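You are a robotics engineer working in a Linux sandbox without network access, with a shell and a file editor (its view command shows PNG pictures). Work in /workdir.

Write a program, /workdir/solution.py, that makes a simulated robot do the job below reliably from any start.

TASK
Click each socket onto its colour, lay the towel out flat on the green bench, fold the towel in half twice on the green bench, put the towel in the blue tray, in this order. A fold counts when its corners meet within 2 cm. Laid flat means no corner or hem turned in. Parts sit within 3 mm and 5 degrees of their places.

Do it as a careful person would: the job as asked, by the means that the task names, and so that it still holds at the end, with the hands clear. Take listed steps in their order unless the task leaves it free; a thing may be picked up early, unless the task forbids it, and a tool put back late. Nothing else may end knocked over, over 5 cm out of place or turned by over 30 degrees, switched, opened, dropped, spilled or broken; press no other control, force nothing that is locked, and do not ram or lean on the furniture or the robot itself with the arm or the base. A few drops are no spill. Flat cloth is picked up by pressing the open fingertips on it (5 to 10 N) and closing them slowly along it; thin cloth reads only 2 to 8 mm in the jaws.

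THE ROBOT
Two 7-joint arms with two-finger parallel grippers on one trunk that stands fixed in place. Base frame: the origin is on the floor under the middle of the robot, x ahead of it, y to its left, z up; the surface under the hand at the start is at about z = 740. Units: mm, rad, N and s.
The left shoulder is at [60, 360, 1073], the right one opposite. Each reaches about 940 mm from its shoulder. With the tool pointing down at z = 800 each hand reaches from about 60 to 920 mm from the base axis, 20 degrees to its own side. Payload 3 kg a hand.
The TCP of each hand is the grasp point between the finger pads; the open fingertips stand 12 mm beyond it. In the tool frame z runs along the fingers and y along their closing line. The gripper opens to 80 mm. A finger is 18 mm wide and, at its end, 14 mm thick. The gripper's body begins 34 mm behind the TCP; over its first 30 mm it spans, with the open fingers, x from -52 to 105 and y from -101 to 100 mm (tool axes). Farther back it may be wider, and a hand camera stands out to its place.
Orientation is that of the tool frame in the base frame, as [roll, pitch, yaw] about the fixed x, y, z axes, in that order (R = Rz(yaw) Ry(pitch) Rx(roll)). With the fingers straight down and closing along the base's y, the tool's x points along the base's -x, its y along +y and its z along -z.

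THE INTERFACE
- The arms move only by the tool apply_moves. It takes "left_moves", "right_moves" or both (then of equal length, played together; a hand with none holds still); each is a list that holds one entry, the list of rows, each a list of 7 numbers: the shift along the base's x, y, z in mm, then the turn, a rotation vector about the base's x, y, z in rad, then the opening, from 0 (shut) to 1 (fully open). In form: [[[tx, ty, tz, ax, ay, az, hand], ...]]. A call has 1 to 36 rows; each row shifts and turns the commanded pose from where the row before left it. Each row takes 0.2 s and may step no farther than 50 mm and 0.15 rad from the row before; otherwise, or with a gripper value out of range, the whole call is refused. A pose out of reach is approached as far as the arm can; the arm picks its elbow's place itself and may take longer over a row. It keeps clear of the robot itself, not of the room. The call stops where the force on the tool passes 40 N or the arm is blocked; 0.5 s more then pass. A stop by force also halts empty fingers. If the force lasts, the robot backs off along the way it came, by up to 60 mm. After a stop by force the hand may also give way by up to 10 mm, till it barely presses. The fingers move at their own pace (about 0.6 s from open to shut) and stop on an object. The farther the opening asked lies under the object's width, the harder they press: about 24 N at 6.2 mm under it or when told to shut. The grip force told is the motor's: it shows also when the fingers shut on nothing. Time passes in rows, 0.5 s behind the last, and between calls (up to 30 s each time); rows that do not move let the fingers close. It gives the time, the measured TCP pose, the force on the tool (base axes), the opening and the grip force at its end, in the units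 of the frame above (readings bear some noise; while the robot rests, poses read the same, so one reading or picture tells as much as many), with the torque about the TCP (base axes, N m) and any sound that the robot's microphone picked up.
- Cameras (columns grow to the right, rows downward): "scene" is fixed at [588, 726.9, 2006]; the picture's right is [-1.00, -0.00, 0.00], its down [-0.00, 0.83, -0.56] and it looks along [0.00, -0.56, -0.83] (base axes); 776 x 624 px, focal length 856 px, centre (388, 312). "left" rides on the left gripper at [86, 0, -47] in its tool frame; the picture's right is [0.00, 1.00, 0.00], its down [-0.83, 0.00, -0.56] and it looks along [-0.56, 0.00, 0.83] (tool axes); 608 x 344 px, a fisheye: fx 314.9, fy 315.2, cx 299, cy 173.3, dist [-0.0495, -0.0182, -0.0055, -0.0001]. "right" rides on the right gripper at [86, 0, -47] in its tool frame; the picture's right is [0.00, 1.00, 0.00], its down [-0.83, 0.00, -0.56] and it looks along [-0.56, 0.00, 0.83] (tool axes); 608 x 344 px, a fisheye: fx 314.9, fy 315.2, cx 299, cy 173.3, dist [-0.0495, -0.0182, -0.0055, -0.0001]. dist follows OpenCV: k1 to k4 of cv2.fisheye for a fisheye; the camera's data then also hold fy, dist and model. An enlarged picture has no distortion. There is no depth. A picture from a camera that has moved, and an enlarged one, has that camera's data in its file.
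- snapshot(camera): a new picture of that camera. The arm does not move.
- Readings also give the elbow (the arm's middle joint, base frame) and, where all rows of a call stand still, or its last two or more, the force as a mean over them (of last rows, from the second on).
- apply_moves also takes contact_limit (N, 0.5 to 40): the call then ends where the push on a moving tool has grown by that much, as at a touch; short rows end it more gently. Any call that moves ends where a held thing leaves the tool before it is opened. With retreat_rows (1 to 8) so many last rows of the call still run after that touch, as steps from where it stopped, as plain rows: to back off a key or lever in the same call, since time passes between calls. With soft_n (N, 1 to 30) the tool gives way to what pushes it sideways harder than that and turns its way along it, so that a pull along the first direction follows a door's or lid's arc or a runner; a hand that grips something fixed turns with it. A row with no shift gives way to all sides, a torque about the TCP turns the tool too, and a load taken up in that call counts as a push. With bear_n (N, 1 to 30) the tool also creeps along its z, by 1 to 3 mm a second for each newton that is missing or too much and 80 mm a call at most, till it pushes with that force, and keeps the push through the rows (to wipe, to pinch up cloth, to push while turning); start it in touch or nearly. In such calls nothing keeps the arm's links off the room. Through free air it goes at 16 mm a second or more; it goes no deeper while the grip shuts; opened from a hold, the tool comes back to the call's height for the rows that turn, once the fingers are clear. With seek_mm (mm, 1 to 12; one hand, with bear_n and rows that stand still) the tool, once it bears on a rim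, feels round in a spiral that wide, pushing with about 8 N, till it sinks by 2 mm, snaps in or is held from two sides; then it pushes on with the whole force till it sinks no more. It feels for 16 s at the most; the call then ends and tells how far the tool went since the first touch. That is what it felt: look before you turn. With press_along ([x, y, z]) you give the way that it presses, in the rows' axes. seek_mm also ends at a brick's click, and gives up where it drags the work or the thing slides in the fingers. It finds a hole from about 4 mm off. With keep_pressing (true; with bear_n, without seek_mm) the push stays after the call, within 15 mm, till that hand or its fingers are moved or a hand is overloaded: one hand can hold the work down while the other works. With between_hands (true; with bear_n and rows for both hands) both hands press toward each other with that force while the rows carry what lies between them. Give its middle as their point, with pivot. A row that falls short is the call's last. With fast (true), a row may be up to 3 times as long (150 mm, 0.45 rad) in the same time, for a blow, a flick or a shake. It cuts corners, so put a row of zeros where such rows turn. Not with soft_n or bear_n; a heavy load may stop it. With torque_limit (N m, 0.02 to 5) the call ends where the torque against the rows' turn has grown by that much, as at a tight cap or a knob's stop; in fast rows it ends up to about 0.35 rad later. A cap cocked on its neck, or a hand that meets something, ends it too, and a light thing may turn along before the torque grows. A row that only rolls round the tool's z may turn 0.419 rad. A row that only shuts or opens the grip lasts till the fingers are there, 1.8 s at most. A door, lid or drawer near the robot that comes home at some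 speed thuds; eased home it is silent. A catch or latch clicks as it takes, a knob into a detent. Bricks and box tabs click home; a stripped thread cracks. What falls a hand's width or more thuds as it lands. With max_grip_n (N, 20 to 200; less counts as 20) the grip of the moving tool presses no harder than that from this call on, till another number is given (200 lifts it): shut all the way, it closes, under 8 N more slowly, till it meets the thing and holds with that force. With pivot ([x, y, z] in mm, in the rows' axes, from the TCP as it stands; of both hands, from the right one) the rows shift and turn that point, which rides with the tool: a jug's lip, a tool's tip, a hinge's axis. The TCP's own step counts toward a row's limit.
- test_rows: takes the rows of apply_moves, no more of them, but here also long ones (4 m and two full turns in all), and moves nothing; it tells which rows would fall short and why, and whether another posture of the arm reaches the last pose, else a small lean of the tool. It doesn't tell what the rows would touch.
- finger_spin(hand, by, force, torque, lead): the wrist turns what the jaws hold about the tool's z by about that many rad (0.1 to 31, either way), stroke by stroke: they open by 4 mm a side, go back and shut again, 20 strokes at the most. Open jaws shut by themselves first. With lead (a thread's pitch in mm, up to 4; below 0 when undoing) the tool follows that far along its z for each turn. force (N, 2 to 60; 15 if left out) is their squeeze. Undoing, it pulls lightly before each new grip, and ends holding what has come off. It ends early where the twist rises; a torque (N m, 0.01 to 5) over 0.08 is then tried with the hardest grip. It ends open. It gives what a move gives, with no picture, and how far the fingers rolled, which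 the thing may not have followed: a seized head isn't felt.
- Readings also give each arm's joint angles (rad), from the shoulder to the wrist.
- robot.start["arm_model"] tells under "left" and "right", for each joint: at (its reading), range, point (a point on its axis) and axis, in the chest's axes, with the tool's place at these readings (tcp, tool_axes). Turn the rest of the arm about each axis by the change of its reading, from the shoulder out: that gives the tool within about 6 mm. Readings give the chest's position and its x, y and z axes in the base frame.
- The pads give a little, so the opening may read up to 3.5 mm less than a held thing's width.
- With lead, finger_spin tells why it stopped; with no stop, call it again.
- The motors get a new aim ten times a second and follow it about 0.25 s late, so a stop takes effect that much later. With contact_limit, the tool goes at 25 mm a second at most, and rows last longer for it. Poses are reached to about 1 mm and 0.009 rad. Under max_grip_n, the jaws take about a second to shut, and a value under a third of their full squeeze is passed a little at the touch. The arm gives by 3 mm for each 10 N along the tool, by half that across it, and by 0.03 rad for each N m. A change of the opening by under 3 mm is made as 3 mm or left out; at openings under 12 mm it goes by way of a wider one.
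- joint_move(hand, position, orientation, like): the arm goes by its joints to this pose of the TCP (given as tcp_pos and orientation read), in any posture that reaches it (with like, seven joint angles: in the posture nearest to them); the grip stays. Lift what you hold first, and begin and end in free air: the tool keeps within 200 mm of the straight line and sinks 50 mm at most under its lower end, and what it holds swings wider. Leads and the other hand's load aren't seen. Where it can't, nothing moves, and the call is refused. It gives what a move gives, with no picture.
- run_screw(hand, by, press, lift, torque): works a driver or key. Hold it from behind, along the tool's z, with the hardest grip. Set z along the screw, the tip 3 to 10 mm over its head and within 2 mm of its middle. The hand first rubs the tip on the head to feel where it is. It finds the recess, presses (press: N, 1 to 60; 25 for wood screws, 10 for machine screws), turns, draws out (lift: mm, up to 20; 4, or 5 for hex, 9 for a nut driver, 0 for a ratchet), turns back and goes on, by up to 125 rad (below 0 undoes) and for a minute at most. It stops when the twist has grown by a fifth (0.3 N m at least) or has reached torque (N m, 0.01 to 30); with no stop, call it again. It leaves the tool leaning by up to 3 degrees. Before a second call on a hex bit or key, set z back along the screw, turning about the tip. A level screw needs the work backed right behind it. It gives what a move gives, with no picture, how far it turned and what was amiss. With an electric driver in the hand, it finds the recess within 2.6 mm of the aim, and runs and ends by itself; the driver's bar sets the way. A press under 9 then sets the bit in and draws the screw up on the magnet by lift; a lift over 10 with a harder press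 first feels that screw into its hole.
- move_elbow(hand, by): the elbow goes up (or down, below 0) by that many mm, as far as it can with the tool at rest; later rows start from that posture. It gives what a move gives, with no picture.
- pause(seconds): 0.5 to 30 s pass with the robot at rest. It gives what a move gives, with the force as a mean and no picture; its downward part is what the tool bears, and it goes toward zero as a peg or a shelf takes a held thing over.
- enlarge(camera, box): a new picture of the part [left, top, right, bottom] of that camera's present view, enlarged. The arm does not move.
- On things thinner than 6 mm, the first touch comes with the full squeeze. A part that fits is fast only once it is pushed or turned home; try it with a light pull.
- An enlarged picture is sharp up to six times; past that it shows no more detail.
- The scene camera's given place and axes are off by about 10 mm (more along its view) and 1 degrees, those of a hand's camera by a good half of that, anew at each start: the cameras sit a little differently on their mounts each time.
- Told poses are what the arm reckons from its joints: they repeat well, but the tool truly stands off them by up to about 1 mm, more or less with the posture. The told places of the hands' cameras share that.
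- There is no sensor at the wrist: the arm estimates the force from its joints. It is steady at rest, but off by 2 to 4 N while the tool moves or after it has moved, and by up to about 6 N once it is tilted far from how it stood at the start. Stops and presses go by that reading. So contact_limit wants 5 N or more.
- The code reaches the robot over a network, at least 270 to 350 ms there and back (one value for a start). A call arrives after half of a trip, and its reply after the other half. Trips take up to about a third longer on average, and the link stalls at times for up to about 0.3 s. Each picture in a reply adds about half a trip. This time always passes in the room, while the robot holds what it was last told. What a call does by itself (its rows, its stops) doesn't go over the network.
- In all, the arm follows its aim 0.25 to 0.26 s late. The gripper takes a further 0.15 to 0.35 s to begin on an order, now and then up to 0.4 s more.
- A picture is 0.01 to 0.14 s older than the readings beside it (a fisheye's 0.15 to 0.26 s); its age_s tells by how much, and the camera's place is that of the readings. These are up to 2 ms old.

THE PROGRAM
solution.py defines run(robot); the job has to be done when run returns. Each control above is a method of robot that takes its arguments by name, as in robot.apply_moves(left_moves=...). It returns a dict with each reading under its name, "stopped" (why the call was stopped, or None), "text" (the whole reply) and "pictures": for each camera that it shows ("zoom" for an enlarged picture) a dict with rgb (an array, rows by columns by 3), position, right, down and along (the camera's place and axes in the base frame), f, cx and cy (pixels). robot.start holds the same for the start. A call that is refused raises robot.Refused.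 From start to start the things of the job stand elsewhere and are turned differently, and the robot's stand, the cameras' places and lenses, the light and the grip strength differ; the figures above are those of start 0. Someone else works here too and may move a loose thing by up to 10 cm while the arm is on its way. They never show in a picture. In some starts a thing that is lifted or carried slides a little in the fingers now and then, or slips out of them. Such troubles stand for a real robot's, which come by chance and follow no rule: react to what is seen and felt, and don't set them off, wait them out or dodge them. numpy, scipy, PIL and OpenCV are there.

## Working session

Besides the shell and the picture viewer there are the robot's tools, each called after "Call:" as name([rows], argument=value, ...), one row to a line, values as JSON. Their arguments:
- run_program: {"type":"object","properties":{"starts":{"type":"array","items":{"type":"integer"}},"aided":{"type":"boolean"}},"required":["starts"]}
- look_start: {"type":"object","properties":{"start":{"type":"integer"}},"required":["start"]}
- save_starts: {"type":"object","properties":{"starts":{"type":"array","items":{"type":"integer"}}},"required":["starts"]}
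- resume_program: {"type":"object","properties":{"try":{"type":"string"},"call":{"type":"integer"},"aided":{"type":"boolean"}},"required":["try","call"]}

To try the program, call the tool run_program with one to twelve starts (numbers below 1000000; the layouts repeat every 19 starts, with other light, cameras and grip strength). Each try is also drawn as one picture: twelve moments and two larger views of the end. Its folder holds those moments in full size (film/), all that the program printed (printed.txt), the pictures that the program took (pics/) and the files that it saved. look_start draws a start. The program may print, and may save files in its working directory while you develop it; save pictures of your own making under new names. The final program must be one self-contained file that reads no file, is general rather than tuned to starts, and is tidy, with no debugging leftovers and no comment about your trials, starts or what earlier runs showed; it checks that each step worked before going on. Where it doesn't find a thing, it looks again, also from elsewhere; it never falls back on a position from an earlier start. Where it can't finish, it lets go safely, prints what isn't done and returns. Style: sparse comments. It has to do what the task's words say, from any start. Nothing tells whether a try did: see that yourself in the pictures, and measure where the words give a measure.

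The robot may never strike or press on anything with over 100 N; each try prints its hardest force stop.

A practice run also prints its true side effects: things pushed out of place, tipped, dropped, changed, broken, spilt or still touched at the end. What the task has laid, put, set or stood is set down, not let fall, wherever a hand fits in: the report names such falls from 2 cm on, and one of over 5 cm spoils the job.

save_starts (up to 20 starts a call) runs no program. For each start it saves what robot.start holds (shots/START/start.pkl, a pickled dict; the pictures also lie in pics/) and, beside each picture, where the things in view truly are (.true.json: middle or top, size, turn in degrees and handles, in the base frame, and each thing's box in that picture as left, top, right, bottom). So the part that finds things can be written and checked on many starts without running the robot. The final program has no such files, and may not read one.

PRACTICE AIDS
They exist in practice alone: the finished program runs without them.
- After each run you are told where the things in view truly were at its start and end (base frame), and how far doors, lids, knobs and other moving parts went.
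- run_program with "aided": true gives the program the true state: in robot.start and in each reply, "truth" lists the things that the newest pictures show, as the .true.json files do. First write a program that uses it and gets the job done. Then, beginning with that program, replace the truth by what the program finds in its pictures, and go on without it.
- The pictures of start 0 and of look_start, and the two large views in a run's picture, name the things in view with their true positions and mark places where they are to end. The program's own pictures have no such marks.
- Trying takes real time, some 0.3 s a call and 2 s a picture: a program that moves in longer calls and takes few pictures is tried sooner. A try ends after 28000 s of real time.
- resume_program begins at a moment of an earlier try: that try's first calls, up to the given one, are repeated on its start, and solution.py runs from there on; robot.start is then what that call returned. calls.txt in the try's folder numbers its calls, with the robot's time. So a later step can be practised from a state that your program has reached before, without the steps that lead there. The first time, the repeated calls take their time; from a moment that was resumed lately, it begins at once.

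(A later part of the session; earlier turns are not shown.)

```bash
cd /workdir; cat src/10_head.py src/50_arms.py src/90_run.py; cat dev/build.sh
```

```text
"""Clicks the sockets onto their rail, then spreads the towel, folds it twice and lays it in the tray.

Units are mm, rad and N in the robot's base frame.
"""
from itertools import islice, permutations, product, zip_longest

import cv2
import numpy as np
from scipy.ndimage import gaussian_filter1d, minimum_filter1d
from scipy.optimize import least_squares
from scipy.spatial.transform import Rotation

HANDS = ("left", "right")
SIDE = {"left": 1, "right": -1}
BENCH = 740.0
UP = np.array([0.0, 0.0, 1.0])
DOWN = np.diag([-1.0, 1.0, -1.0])
SQUARE = np.array([[1.0, 1], [-1, 1], [-1, -1], [1, -1]])


class Trouble(Exception):
    """A step did not work out; it may be tried again."""


def other_hand(hand):
    return HANDS[hand == "left"]


def rot(vector):
    return Rotation.from_rotvec(vector).as_matrix()


def rotvec(matrix):
    return Rotation.from_matrix(matrix).as_rotvec()


def tool(yaw=0.0, pitch=0.0):
    """Fingers down, turned by yaw; a positive pitch lifts the camera."""
    return rot([0, 0, yaw]) @ rot([0, pitch, 0]) @ DOWN


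def norm(v):
    return float(np.linalg.norm(v))


def unit(v):
    v = np.asarray(v, float)
    return v / (np.linalg.norm(v, axis=-1, keepdims=True) + 1e-12)


def at(xy, z):
    return np.array([xy[0], xy[1], z], float)


def heading(v):
    return float(np.arctan2(v[1], v[0]))


def way(angle):
    return np.array([np.cos(angle), np.sin(angle)])


def across(v):
    return np.array([-v[1], v[0]])


def wrap(angle):
    return (angle + np.pi) % (2 * np.pi) - np.pi


def frame_along(z, x=(1.0, 0.0, 0.0)):
    """A frame with the given z axis whose x axis is as near to x as can be."""
    z = unit(z)
    y = np.cross(z, x)
    if norm(y) < 1e-6:
        y = np.cross(z, [0, 1.0, 0])
    y = unit(y)
    return np.column_stack([np.cross(y, z), y, z])


def turn_between(a, b):
    """The least turn, as a rotation vector, that takes direction a to direction b."""
    return unit(np.cross(a, b)) * np.arccos(np.clip(a @ b, -1, 1))


def box_corners(low, high):
    return np.array([[x, y, z] for x in (low[0], high[0]) for y in (low[1], high[1]) for z in (low[2], high[2])], float)


# ---------------------------------------------------------------- the arms

def bearing(hand, p):
    return heading([p[0] - 60, p[1] - 360 * SIDE[hand]])


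def wrist_angle(hand, p, yaw):
    """The yaw as the wrist would turn to it, and how far that is from the middle of its range."""
    middle = bearing(hand, p) - 0.785 * SIDE[hand]
    return middle + wrap(yaw - middle), abs(wrap(yaw - middle))


def lean_and_yaw(hand, p, axes):
    lean = turn_between(-UP, axes[:, 2])
    return np.r_[lean, wrist_angle(hand, p, heading(-(rot(-lean) @ axes)[:, 0]))[0]]


def skeleton(hand, p, axes):
    """Balls (x, y, z, radius) that stand for an arm with its elbow up, and how far its wrist is from its shoulder."""
    shoulder = np.array([60.0, 360 * SIDE[hand], 1073])
    flange = p - 207 * axes[:, 2]
    wrist = flange + 88 * unit(np.cross(axes[:, 2], np.cross(shoulder - flange, axes[:, 2])))
    span = norm(wrist - shoulder)
    along = np.clip((span ** 2 + 327 ** 2 - 393 ** 2) / (2 * span), -327, 327)
    frame = frame_along(wrist - shoulder, UP)
    elbow = shoulder + frame @ [np.sqrt(327 ** 2 - along ** 2), 0, along]
    limbs = ((p + axes @ [0, -75, -65], p + axes @ [0, 75, -65], 32), (p, p + axes @ [85, 0, -80], 30),
             (p - 130 * axes[:, 2], p - 230 * axes[:, 2], 55), (flange, wrist, 62), (wrist, elbow, 72), (elbow, shoulder, 70))
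    return np.concatenate([np.c_[np.linspace(a, b, 8), [radius] * 8] for a, b, radius in limbs]), span


def in_reach(hand, p, axes, margin=0.0):
    return 228 + margin < skeleton(hand, p, axes)[1] < 703 - margin


def eased(hand, p, axes):
    """The pose, leaned as little as will do, so that the wrist is neither too far from the shoulder nor too near."""
    hinge = at(across(way(bearing(hand, p))), 0)
    for lean in sorted(np.arange(-0.7, 0.71, 0.05), key=abs):
        if 245 < skeleton(hand, p, rot(lean * hinge) @ axes)[1] < 690:
            return p, rot(lean * hinge) @ axes
    return p, axes


def arms_apart(poses):
    """The least distance between the arms at these poses."""
    a, b = (skeleton(hand, *poses[hand][:2])[0] for hand in HANDS)
    return (np.linalg.norm(a[:, None, :3] - b[:, :3], axis=2) - a[:, 3:] - b[:, 3]).min()


def clearance(p, axes, opening, obstacles):
    """The least distance of the gripper from the bench and from a cloud of points."""
    gap = opening / 2
    boxes = np.array([[[-9, gap, -20], [9, gap + 15, 12.5]], [[-13, gap, -34], [13, gap + 30, -17]],
                      [[-24, 0, -150], [24, 102, -34]], [[-52, 0, -150], [-24, 50, -49]],
                      [[24, 0, -150], [96, 30, -50]], [[24, 0, -150], [106, 30, -62]]])
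    local = (obstacles - p) @ axes
    local[:, 1] = np.abs(local[:, 1])
    outside = np.maximum(np.maximum(boxes[:, :1] - local, local - boxes[:, 1:]), 0)
    corners = np.concatenate([box_corners(low * [1, 0, 1] - high * [0, 1, 0], high) for low, high in boxes])
    return min(np.linalg.norm(outside, axis=2).min(initial=99), (p + corners @ axes.T)[:, 2].min() - BENCH + 3)


class Arms:
    """Both arms and the cameras. A goal is (position, axes, opening in mm); None or nothing keeps what is."""

    def __init__(self, robot):
        self.robot, self.now = robot, robot.start
        self.opening = {hand: min(80.0, self.width(hand)) for hand in HANDS}
        self.mounts = {camera: np.zeros(6) for camera in ("scene",) + HANDS}
        self.eyes = {}
        for hand in HANDS:
            p, axes = self.pose(hand)
            eye, eye_axes = camera_pose(robot.start["pictures"][hand])
            self.eyes[hand] = (axes.T @ (eye - p), axes.T @ eye_axes)

    def pose(self, hand):
        return self.tcp(hand), Rotation.from_euler("xyz", self.now[hand + "_orientation"]).as_matrix()

    def tcp(self, hand):
        return np.array(self.now[hand + "_tcp_pos"], float)

    def width(self, hand):
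        return self.now[hand + "_gripper_width"]

    def plan(self, goals, step):
        goals = {hand: g if isinstance(g, list) else [g] for hand, g in goals.items()}
        state = {hand: (*self.pose(hand), self.opening[hand]) for hand in goals}
        rows = {hand: [] for hand in goals}
        for legs in zip(*goals.values()):
            spans, count = {}, 1
            for hand, leg in zip(goals, legs):
                old = state[hand]
                new = state[hand] = tuple(o if n is None else n for o, n in zip(old, (*leg, None, None, None)))
                a, b = lean_and_yaw(hand, *old[:2]), lean_and_yaw(hand, *new[:2])
                spans[hand] = (new[0] - old[0], a, b)
                count = max(count, norm(new[0] - old[0]) / step, (norm(b[:3] - a[:3]) + abs(b[3] - a[3])) / 0.14)
            count = int(np.ceil(count))
            for hand, (shift, a, b) in spans.items():
                turns = [rot(q[:3]) @ tool(q[3]) for q in np.linspace(a, b, count + 1)]
                rows[hand] += [[*shift / count, *rotvec(s @ r.T), state[hand][2] / 80] for r, s in zip(turns, turns[1:])]
        return rows

    def play(self, rows, **options):
        """Plays the rows; gives the reason if they were stopped."""
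        for first in range(0, len(next(iter(rows.values()))), 36):
            part = {hand: [[float(x) for x in row] for row in r[first:first + 36]] for hand, r in rows.items()}
            self.now = self.robot.apply_moves(**{hand + "_moves": [r] for hand, r in part.items()}, **options)
            self.opening.update({hand: 80 * r[-1][6] for hand, r in part.items()})
            if self.now["stopped"]:
                return self.now["stopped"]
        return None

    def move(self, goals, step=45.0, **options):
        return self.play(self.plan(goals, step), **options)

    def go(self, hand, *goals, step=45.0):
        """A move of one hand that has to arrive."""
        self.travel({hand: list(goals)}, step)

    def travel(self, goals, step=45.0):
        ends = {hand: [goal[0] for goal in legs if goal[0] is not None][-1] for hand, legs in goals.items()}
        for _ in range(2):
            stopped = self.move(goals, step)
            miss = max(norm(self.tcp(hand) - end) for hand, end in ends.items())
            if stopped or miss < 3 or miss > 20:
                break
            goals = {hand: (end,) for hand, end in ends.items()}
        if stopped or miss > 6:
            raise Trouble(f"a hand did not get through: {stopped or 'out of reach'}")

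    def grip(self, hands, openings, **options):
        return self.play({hand: [[0] * 6 + [o / 80] for o in openings] for hand in hands}, **options)

    def wait(self, seconds):
        self.now = self.robot.pause(seconds=seconds)

    def reaches(self, hand, *goals):
        """Whether the last goal is in reach by way of the others."""
        steps = np.array(self.plan({hand: list(goals)}, 45.0)[hand])
        rows = []
        for part in np.array_split(steps, min(len(steps), 36)):
            turn = np.linalg.multi_dot([np.eye(3)] + [rot(row[3:6]) for row in part[::-1]])
            rows.append([float(x) for x in (*part[:, :3].sum(0), *rotvec(turn), 1)])
        try:
            return "would fall short" not in self.robot.test_rows(**{hand + "_moves": [rows]})["text"]
        except self.robot.Refused:
            return False

    def rise(self, hand, z):
        if self.tcp(hand)[2] < z:
            self.move({hand: (at(self.tcp(hand), z),)})

    def park(self, *hands):
        """Takes hands up and aside, out of each other's way."""
        self.move({hand: [(at(self.tcp(hand), max(self.tcp(hand)[2], BENCH + 150)),),
                          (at((400, 560 * SIDE[hand]), BENCH + 330), tool(), 80)] for hand in hands})

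    def straighten(self, hand):
        """Brings an arm whose elbow has wandered back to the upright posture; the hand has to be in free air."""
        p, axes = self.pose(hand)
        joints, side, aim = self.now[hand + "_joint angles"], SIDE[hand], bearing(hand, p)
        elbow = skeleton(hand, p, axes)[0][39, :3]
        if norm(elbow - self.now[hand + "_elbow"]) < 60 and abs(joints[2]) < 1.2:
            return
        lean = np.arctan2((elbow[:2] - [60, 360 * side]) @ way(aim), elbow[2] - 1073) - 0.255
        like = [-side * aim, lean, 0, joints[3], 0, np.pi - lean - joints[3], side * (lean_and_yaw(hand, p, axes)[3] - aim)]
        try:
            self.now = self.robot.joint_move(hand=hand, position=p.tolist(), orientation=self.now[hand + "_orientation"],
                                             like=[float(q) for q in like])
        except self.robot.Refused as refused:
            note("REFUSED", refused)
            self.now = self.robot.move_elbow(hand=hand, by=300)
        note("straightened", hand, np.array(joints), np.array(self.now[hand + "_joint angles"]), norm(elbow - self.now[hand + "_elbow"]))

    def viewpoint(self, hand, point, yaw, pitch, distance):
        """The pose from which the hand's camera looks straight at a point."""
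        axes = tool(yaw, pitch)
        eye, eye_axes = self.eyes[hand]
        return point - axes @ (eye + distance * eye_axes[:, 2]), axes

    def look(self, camera, point, radius):
        """An enlarged picture of a ball round a point, with the fingers marked as hiding what is behind them."""
        picture = self.robot.start["pictures"][camera]
        eye, eye_axes = camera_pose(picture)
        if camera in HANDS:
            p, axes = self.pose(camera)
            eye, eye_axes = p + axes @ self.eyes[camera][0], axes @ self.eyes[camera][1]
        q = (point - eye) @ eye_axes
        off = np.arctan2(norm(q[:2]), q[2])
        off = off * (1 + picture["dist"][0] * off ** 2) if camera in HANDS else np.tan(off)
        size = np.array(picture["rgb"].shape[1::-1])
        half = picture["f"] * np.arctan2(radius, norm(q))
        middle = np.clip([picture["cx"], picture["cy"]] + picture["f"] * off * unit(q[:2]), 10, size - 10)
        box = np.r_[np.maximum(middle - half, 0), np.minimum(middle + half, size)]
        reply = self.robot.enlarge(camera=camera, box=[int(b) for b in box])
        view = View(reply["pictures"]["zoom"], camera, self.mounts[camera])
        if camera in HANDS:
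            gap, margin = self.width(camera) / 2, 0.5 if self.mounts[camera].any() else 6.0
            finger = np.r_[box_corners([-9 - margin, gap - margin, -20], [9 + margin, gap + 15 + margin, 12 + margin]),
                           box_corners([-14, gap + 10, -40], [14, gap + 36, -34])]
            for side in (1, -1):
                view.hide(p + finger * [1, side, 1] @ axes.T)
        return view




# ---------------------------------------------------------------- the job

def run(robot):
    arms = Arms(robot)
    sockets = SocketJob(arms)
    try:
        sockets.run()
    except Trouble as trouble:
        print(f"Not done: the sockets ({trouble}) and the towel.")
    else:
        towel = TowelJob(arms, sockets.rail, sockets.board)
        for name, step in (("the towel", towel.run), ("putting the tray back", towel.return_tray)):
            try:
                step()
            except Trouble as trouble:
                print(f"Not done: {name} ({trouble}).")
    arms.park(*HANDS)
#!/bin/bash
# build.sh [experiment.py] -> development build with hooks;  build.sh final -> clean file
cd /workdir
if [ "$1" = final ]; then cat src/[0-9]*.py | grep -v '^ *note(' > solution.py; else cat src/[0-9]*.py $1 dev/hooks.py > solution.py; fi
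python3 -c "import ast;ast.parse(open('solution.py').read())" && wc -l solution.py
```

```bash
cd /workdir; sed -n 296,342p src/80_towel_job.py; cat src/70_cloth.py src/75_tray.py
```

```text
                final, strain = wrist_angle(hand, self.middle + [0, 150 * SIDE[hand]], yaw + turn)
                strains.append(strain + abs(final - yaw - turn))
                for station, t in zip(stations, np.linspace(0, 1, 7)):
                    station[hand] = (at(middle + t * (at(self.middle, 0) - middle), TOUCH + (HANG - TOUCH) * np.sqrt(t))
                                     + SIDE[hand] * (1 + t * shrink) * rot(t * swing * UP) @ half, tool(yaw + t * turn))
                stations[0][hand] = (p, axes)
            if max(strains) < 2.4 and self.possible(stations[0], *map(ease, stations[1:]), opening=PINCH):
                plans.append((max(strains), stations))
        return plans and (min(plans, key=lambda plan: plan[0])[1], lay)

    def spread(self, towel, tangled):
        """Takes the towel by what seem to be neighbouring corners, or else by one tip, and lays it down afresh."""
        tips = towel.tips()
        in_vain = [xy for share, xy in self.tried[-10:] if abs(share - towel.share) < 0.04]
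        worth = {tip: np.sqrt(tip.crisp) + 0.15 * self.chance.random() - 0.35 * sum(norm(tip.xy - xy) < 50 for xy in in_vain)
                 for tip in tips}

        def merit(pair):
            line = pair[0].xy - pair[1].xy
            length = norm(line)
            return worth[pair[0]] + worth[pair[1]] + (length / 350 if length < TOWEL + 18 else 0) + 0.15 * line[1] / length

        pairs = [pair for pair in permutations(tips, 2) if norm(pair[0].xy - pair[1].xy) > 170 and (pair[0].xy - pair[1].xy)[1] > -90]
        pairs = sorted(pairs, key=merit, reverse=True)[:0 if tangled else 6]
        nearly_flat = towel.share > 0.85 and towel.is_oblong(0, TOWEL, TOWEL, 60, 60)
        if nearly_flat and (towel.share > 0.96 or len(in_vain) < 4):
            near = towel.facing([-1, 0])
            pairs.insert(0, (towel.corner_tip(near), towel.corner_tip(near + 1)))
        for pair in pairs:
            plan = self.plan_spread(towel, dict(zip(HANDS, pair)), 70 if nearly_flat else 42)
            if plan:
                note("## spread", plan[1], [(t.xy, t.crisp, label(self, t)) for t in pair])
                self.tried += [(towel.share, tip.xy) for tip in pair]
                return self.lay_by_two(*plan)
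        for tip in sorted(tips, key=worth.get, reverse=True):
            for hand, run in product(sorted(HANDS, key=lambda h: -SIDE[h] * tip.xy[1]), (42, -42)):
                for p, axes, _ in self.hem_grasps(hand, tip, run):
                    note("## by one", hand, tip.xy, tip.crisp, label(self, tip))
                    self.tried.append((towel.share, tip.xy))
                    self.hover({hand: (p, axes)}, PINCH)
                    self.touch({hand: (p, axes)}, PINCH)
                    self.pinch({hand: (p, axes)}, PINCH)
                    return self.lay_by_one(hand)
        self.drag(towel, self.middle - towel.middle)

    def lay_by_two(self, stations, lay):
        """Lifts the towel by two places, pulls it taut and draws it onto the bench.
# ---------------------------------------------------------------- seeing the towel

CLOTH = BENCH + 1.5
TOWEL = 372.0


def cloth_evidence(rgb):
    """Positive on the red towel, negative on the green bench and the blue tray."""
    r, g, b = np.moveaxis(rgb, -1, 0)
    red = np.clip((r - np.maximum(g, b)) / (r + g + 12) / 0.08, -1, 1)
    return np.where(red > 0, red * ramp((g - b) / (np.abs(r - b) + 6), 0.45, 0.3), red)


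def largest_part(mask):
    outlines = cv2.findContours(np.uint8(mask), cv2.RETR_EXTERNAL, cv2.CHAIN_APPROX_NONE)[0]
    return max(outlines, key=cv2.contourArea)[:, 0] if outlines else np.zeros((1, 2), np.int32)


def even_outline(points):
    """A closed outline, anticlockwise and smoothed, with a point to each mm."""
    points = gaussian_filter1d(points, 1.5, axis=0, mode="wrap")
    if cv2.contourArea(np.float32(points), True) < 0:
        points = points[::-1]
    points = np.r_[points, points[:1]]
    run = np.r_[0, np.cumsum(np.linalg.norm(np.diff(points, axis=0), axis=1))]
    return np.column_stack([np.interp(np.arange(0, run[-1] + 1e-9), run, points[:, k]) for k in (0, 1)])


class Tip:
    """A place where the towel sticks out; crisp is the chance that it is one of the towel's own corners."""

    def __init__(self, outline, k, crisp):
        self.outline, self.xy, self.crisp = np.roll(outline, -k, 0), outline[k], crisp

    def beside(self, run):
        """The outline's point so far anticlockwise from the tip, and the way out of the towel there."""
        return self.outline[run], -across(unit(self.outline[run + 14] - self.outline[run - 14]))


class Towel:
    """The towel's footprint: what all views agree that it covers."""

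    def __init__(self, views, middle, left_out=(), z=CLOTH, reach=400):
        self.grid = grid = Grid(middle - reach, middle + reach, 1.0)
        self.maps = [view.flatten(grid, z) for view in views]
        self.evidence = np.array([np.where(free > 0.9, cloth_evidence(rgb), 0) for rgb, free in self.maps])
        covered = (self.evidence > 0.5).any(0) & ~(self.evidence < 0).any(0)
        for outline in left_out:
            covered &= ~grid.paint(outline)
        self.outline = even_outline(grid.place(largest_part(cv2.morphologyEx(np.uint8(covered), cv2.MORPH_OPEN, disc(1)))))
        self.mask = grid.paint(self.outline)
        self.share = self.mask.sum() / TOWEL ** 2
        self.middle = grid.xy[self.mask].mean(0)
        if self.share > 0.05:
            self.fit_sides()
            self.measure_lift()

    def measure_lift(self):
        """How far the views differ: along the outline, little at a flat hem; at the corners, as a rough height in mm."""
        disputed = self.grid.xy[(self.evidence > 0.3).any(0) & (self.evidence < -0.3).any(0)]
        self.curls = (np.linalg.norm(self.corners[:, None] - disputed, axis=2) < 35).sum(1) / 40
        along = unit(np.roll(self.outline, -4, 0) - np.roll(self.outline, 4, 0))
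        beyond = self.outline[:, None] - across(along.T).T[:, None] * np.arange(0.5, 14)[:, None]
        column, row = np.moveaxis(np.clip(np.round(self.grid.pixel(beyond)).astype(int), 0, len(self.mask) - 1), -1, 0)
        self.lift = np.sort((self.evidence[:, row, column] > 0).sum(2), axis=0)[-2]

    def fit_sides(self):
        """Fits four straight sides; side k runs anticlockwise from corner k to the next."""
        middle, size, degrees = cv2.minAreaRect(np.float32(self.outline))
        rough = Rectangle(middle, np.radians(degrees), np.array(size) / 2).outline()
        ways = unit(np.roll(rough, -1, 0) - rough)
        self.nearest = np.array([(self.outline - c) @ across(w) for c, w in zip(rough, ways)]).argmin(0)
        lines = []
        for k in range(4):
            points = self.outline[self.nearest == k]
            points = points if len(points) > 20 else np.linspace(rough[k], rough[(k + 1) % 4], 9)
            vx, vy, x, y = cv2.fitLine(np.float32(points), cv2.DIST_L1, 0, 0.01, 0.01).ravel()
            along = np.array([vx, vy]) * np.sign(ways[k] @ [vx, vy])
            lines.append((-across(along), np.array([x, y])) if along @ ways[k] > 0.9 else (-across(ways[k]), rough[k]))
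        self.normals = np.array([normal for normal, _ in lines], float)
        offsets = np.array([normal @ point for normal, point in lines])
        self.corners = np.array([np.linalg.solve(self.normals[[k - 1, k]], offsets[[k - 1, k]]) for k in range(4)])
        self.lengths = np.linalg.norm(np.roll(self.corners, -1, 0) - self.corners, axis=1)
        self.gaps = np.linalg.norm(self.corners[:, None] - self.outline, axis=2).min(1)
        astray = np.abs(self.outline @ self.normals.T - offsets).min(1)
        astray *= (np.linalg.norm(self.outline[:, None] - self.corners, axis=2) > np.clip(1.6 * self.gaps + 10, 45, 110)).all(1)
        self.astray = np.array([astray[self.nearest == k].max(initial=0) for k in range(4)])

    def facing(self, direction):
        """The side that looks most nearly this way."""
        return int((self.normals @ direction).argmax())

    def on_side(self, k):
        """The outline's point at the middle of a side."""
        k %= 4
        aim = (self.corners[k] + self.corners[(k + 1) % 4]) / 2
        near = self.outline[np.argsort(np.linalg.norm(self.outline - aim, axis=1))[:25]]
        return aim + self.normals[k] * np.median((near - aim) @ self.normals[k])

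    def is_oblong(self, k, length, breadth, slack, gap):
        """Whether it is a clean rectangle whose side k has this length."""
        return (np.abs(np.roll(self.lengths, -k) - [length, breadth] * 2).max() < slack
                and max(self.gaps.max(), self.astray.max()) < gap)

    def corner_tip(self, k):
        return Tip(self.outline, int(np.linalg.norm(self.outline - self.corners[k % 4], axis=1).argmin()), 1.0)

    def tips(self):
        def angles(reach):
            ahead, behind = (np.roll(self.outline, n, 0) - self.outline for n in (-reach, reach))
            return (np.arctan2(behind[:, 1], behind[:, 0]) - np.arctan2(ahead[:, 1], ahead[:, 0])) % (2 * np.pi)

        close, angle, wide = angles(8), angles(22), angles(45)
        found = []
        for k in np.flatnonzero((angle == minimum_filter1d(angle, 41, mode="wrap")) & (angle < 2.6)):
            lift = max(self.lift.take(k + side * np.arange(6, 41), mode="wrap").mean() for side in (-1, 1))
            odds = 3.8 - 2.8 * max(close[k] - 1.9, 0) - 1.1 * abs(wide[k] - 1.6) - 1.6 * np.log1p(lift)
            found.append(Tip(self.outline, k, 1 / (1 + np.exp(-odds))))
        return found

    def still_at(self, view, xy):
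        """Whether a new picture shows the outline round a place as it was."""
        rgb, free = view.flatten(self.grid, CLOTH)
        seen = (free > 0.9) & (np.linalg.norm(self.grid.xy - xy, axis=2) < 50)
        evidence = cloth_evidence(rgb[seen])
        return np.where(self.mask[seen], evidence < -0.3, evidence > 0.3).sum() < 0.1 * seen.sum() + 50


# ---------------------------------------------------------------- the tray

TRAY = np.array([130.0, 130.0])
RIM = BENCH + 30


class Tray:
    """The tray, which the right hand slides aside for the towel's sake and later back."""

    def __init__(self, arms):
        self.arms = arms
        self.place = None
        self.moved, self.turned = np.zeros(2), 0.0

    def overlook(self, xy, yaw=0.9, pitch=0.4, radius=520):
        arms = self.arms
        p, axes = arms.viewpoint("right", at(xy, BENCH), yaw, pitch, 430)
        arms.move({"right": [(at(arms.tcp("right"), max(arms.tcp("right")[2], BENCH + 150)),), (p, axes, 80)]})
        return arms.look("right", at(xy, BENCH), radius)

    def find(self, xy):
        for shift in ((0, 0), (0, -200), (200, 0), (0, 300)):
            spot = np.array(xy) + shift
            for _ in range(3):
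                view = self.overlook(spot)
                grid = Grid(spot - 420, spot + 420, 3.0)
                rgb, free = view.flatten(grid, RIM)
                place, score = grid.find_rectangle((likeness(rgb, 5) - bench_likeness(rgb)) * free, TRAY,
                                                   np.radians(np.arange(-45, 45, 1.0)))
                note("tray", place.middle, place.angle * 57.3, score)
                if score < 0.22:
                    break
                if norm(place.middle - spot) < 90 and score > 0.35:
                    self.place = place
                    return view
                spot = place.middle
        raise Trouble("the tray was not found")

    def has_strayed(self, views, grid):
        """Whether the pictures show much of the tray's blue away from its place."""
        maps = [view.flatten(grid, BENCH + 5) for view in views]
        blue = sum(likeness(rgb, 5) * free for rgb, free in maps) / (sum(free for _, free in maps) + 0.3)
        return ((blue > 0.6) & (self.place.outside(grid.xy) > 20)).sum() * grid.cell ** 2 > 3000

    def slide(self, shift, turn):
        """Slides it, then looks how far it went; tries again if that is not near enough."""
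        arms = self.arms
        goal = self.moved + shift, self.turned + turn
        for _ in range(4):
            shift, turn, before = goal[0] - self.moved, goal[1] - self.turned, self.place
            if norm(shift) < 15 and abs(turn) < 0.12:
                return
            try:
                held = self.pull(shift, turn)
            except Trouble as trouble:
                note("TROUBLE", trouble)
                held = False
            arms.grip(["right"], [26])
            arms.rise("right", RIM + 100)
            self.find(before.middle + held * shift)
            arms.straighten("right")
            if held:
                self.moved = self.moved + self.place.middle - before.middle
                self.turned += turn + wrap(4 * (self.place.angle - before.angle - turn)) / 4
        raise Trouble("the tray could not be slid into place")

    def pull(self, shift, turn):
        """Takes the tray by a wall and pulls it along; tells whether the wall was in the fingers."""
        arms, place = self.arms, self.place
        paths = []
        for normal, side in product(np.r_[place.axes.T, -place.axes.T], (1, -1)):
            arm, yaw = at(normal * (TRAY[0] - 2), 0), heading(normal) + side * np.pi / 2
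            paths.append([(at(place.middle + t * shift, RIM - 6) + rot(t * t * turn * UP) @ arm, tool(yaw + t * t * turn))
                          for t in np.linspace(0, 1, 6)])
        path = min(paths, key=lambda path: max(abs(skeleton("right", *pose)[1] - 500) / 50
                                               + wrist_angle("right", pose[0], lean_and_yaw("right", *pose)[3])[1] for pose in path))
        p, axes = path[0]
        arms.go("right", (p + 120 * UP, axes, 26), (p + 30 * UP,))
        if arms.move({"right": (p,)}, step=5, contact_limit=9):
            return False
        arms.grip(["right"], [0] * 3)
        note("wall", arms.width("right"))
        if arms.width("right") < 0.8:
            return False
        arms.move({"right": [(p + UP, axes) for p, axes in path[1:]]}, step=15)
        return True
```

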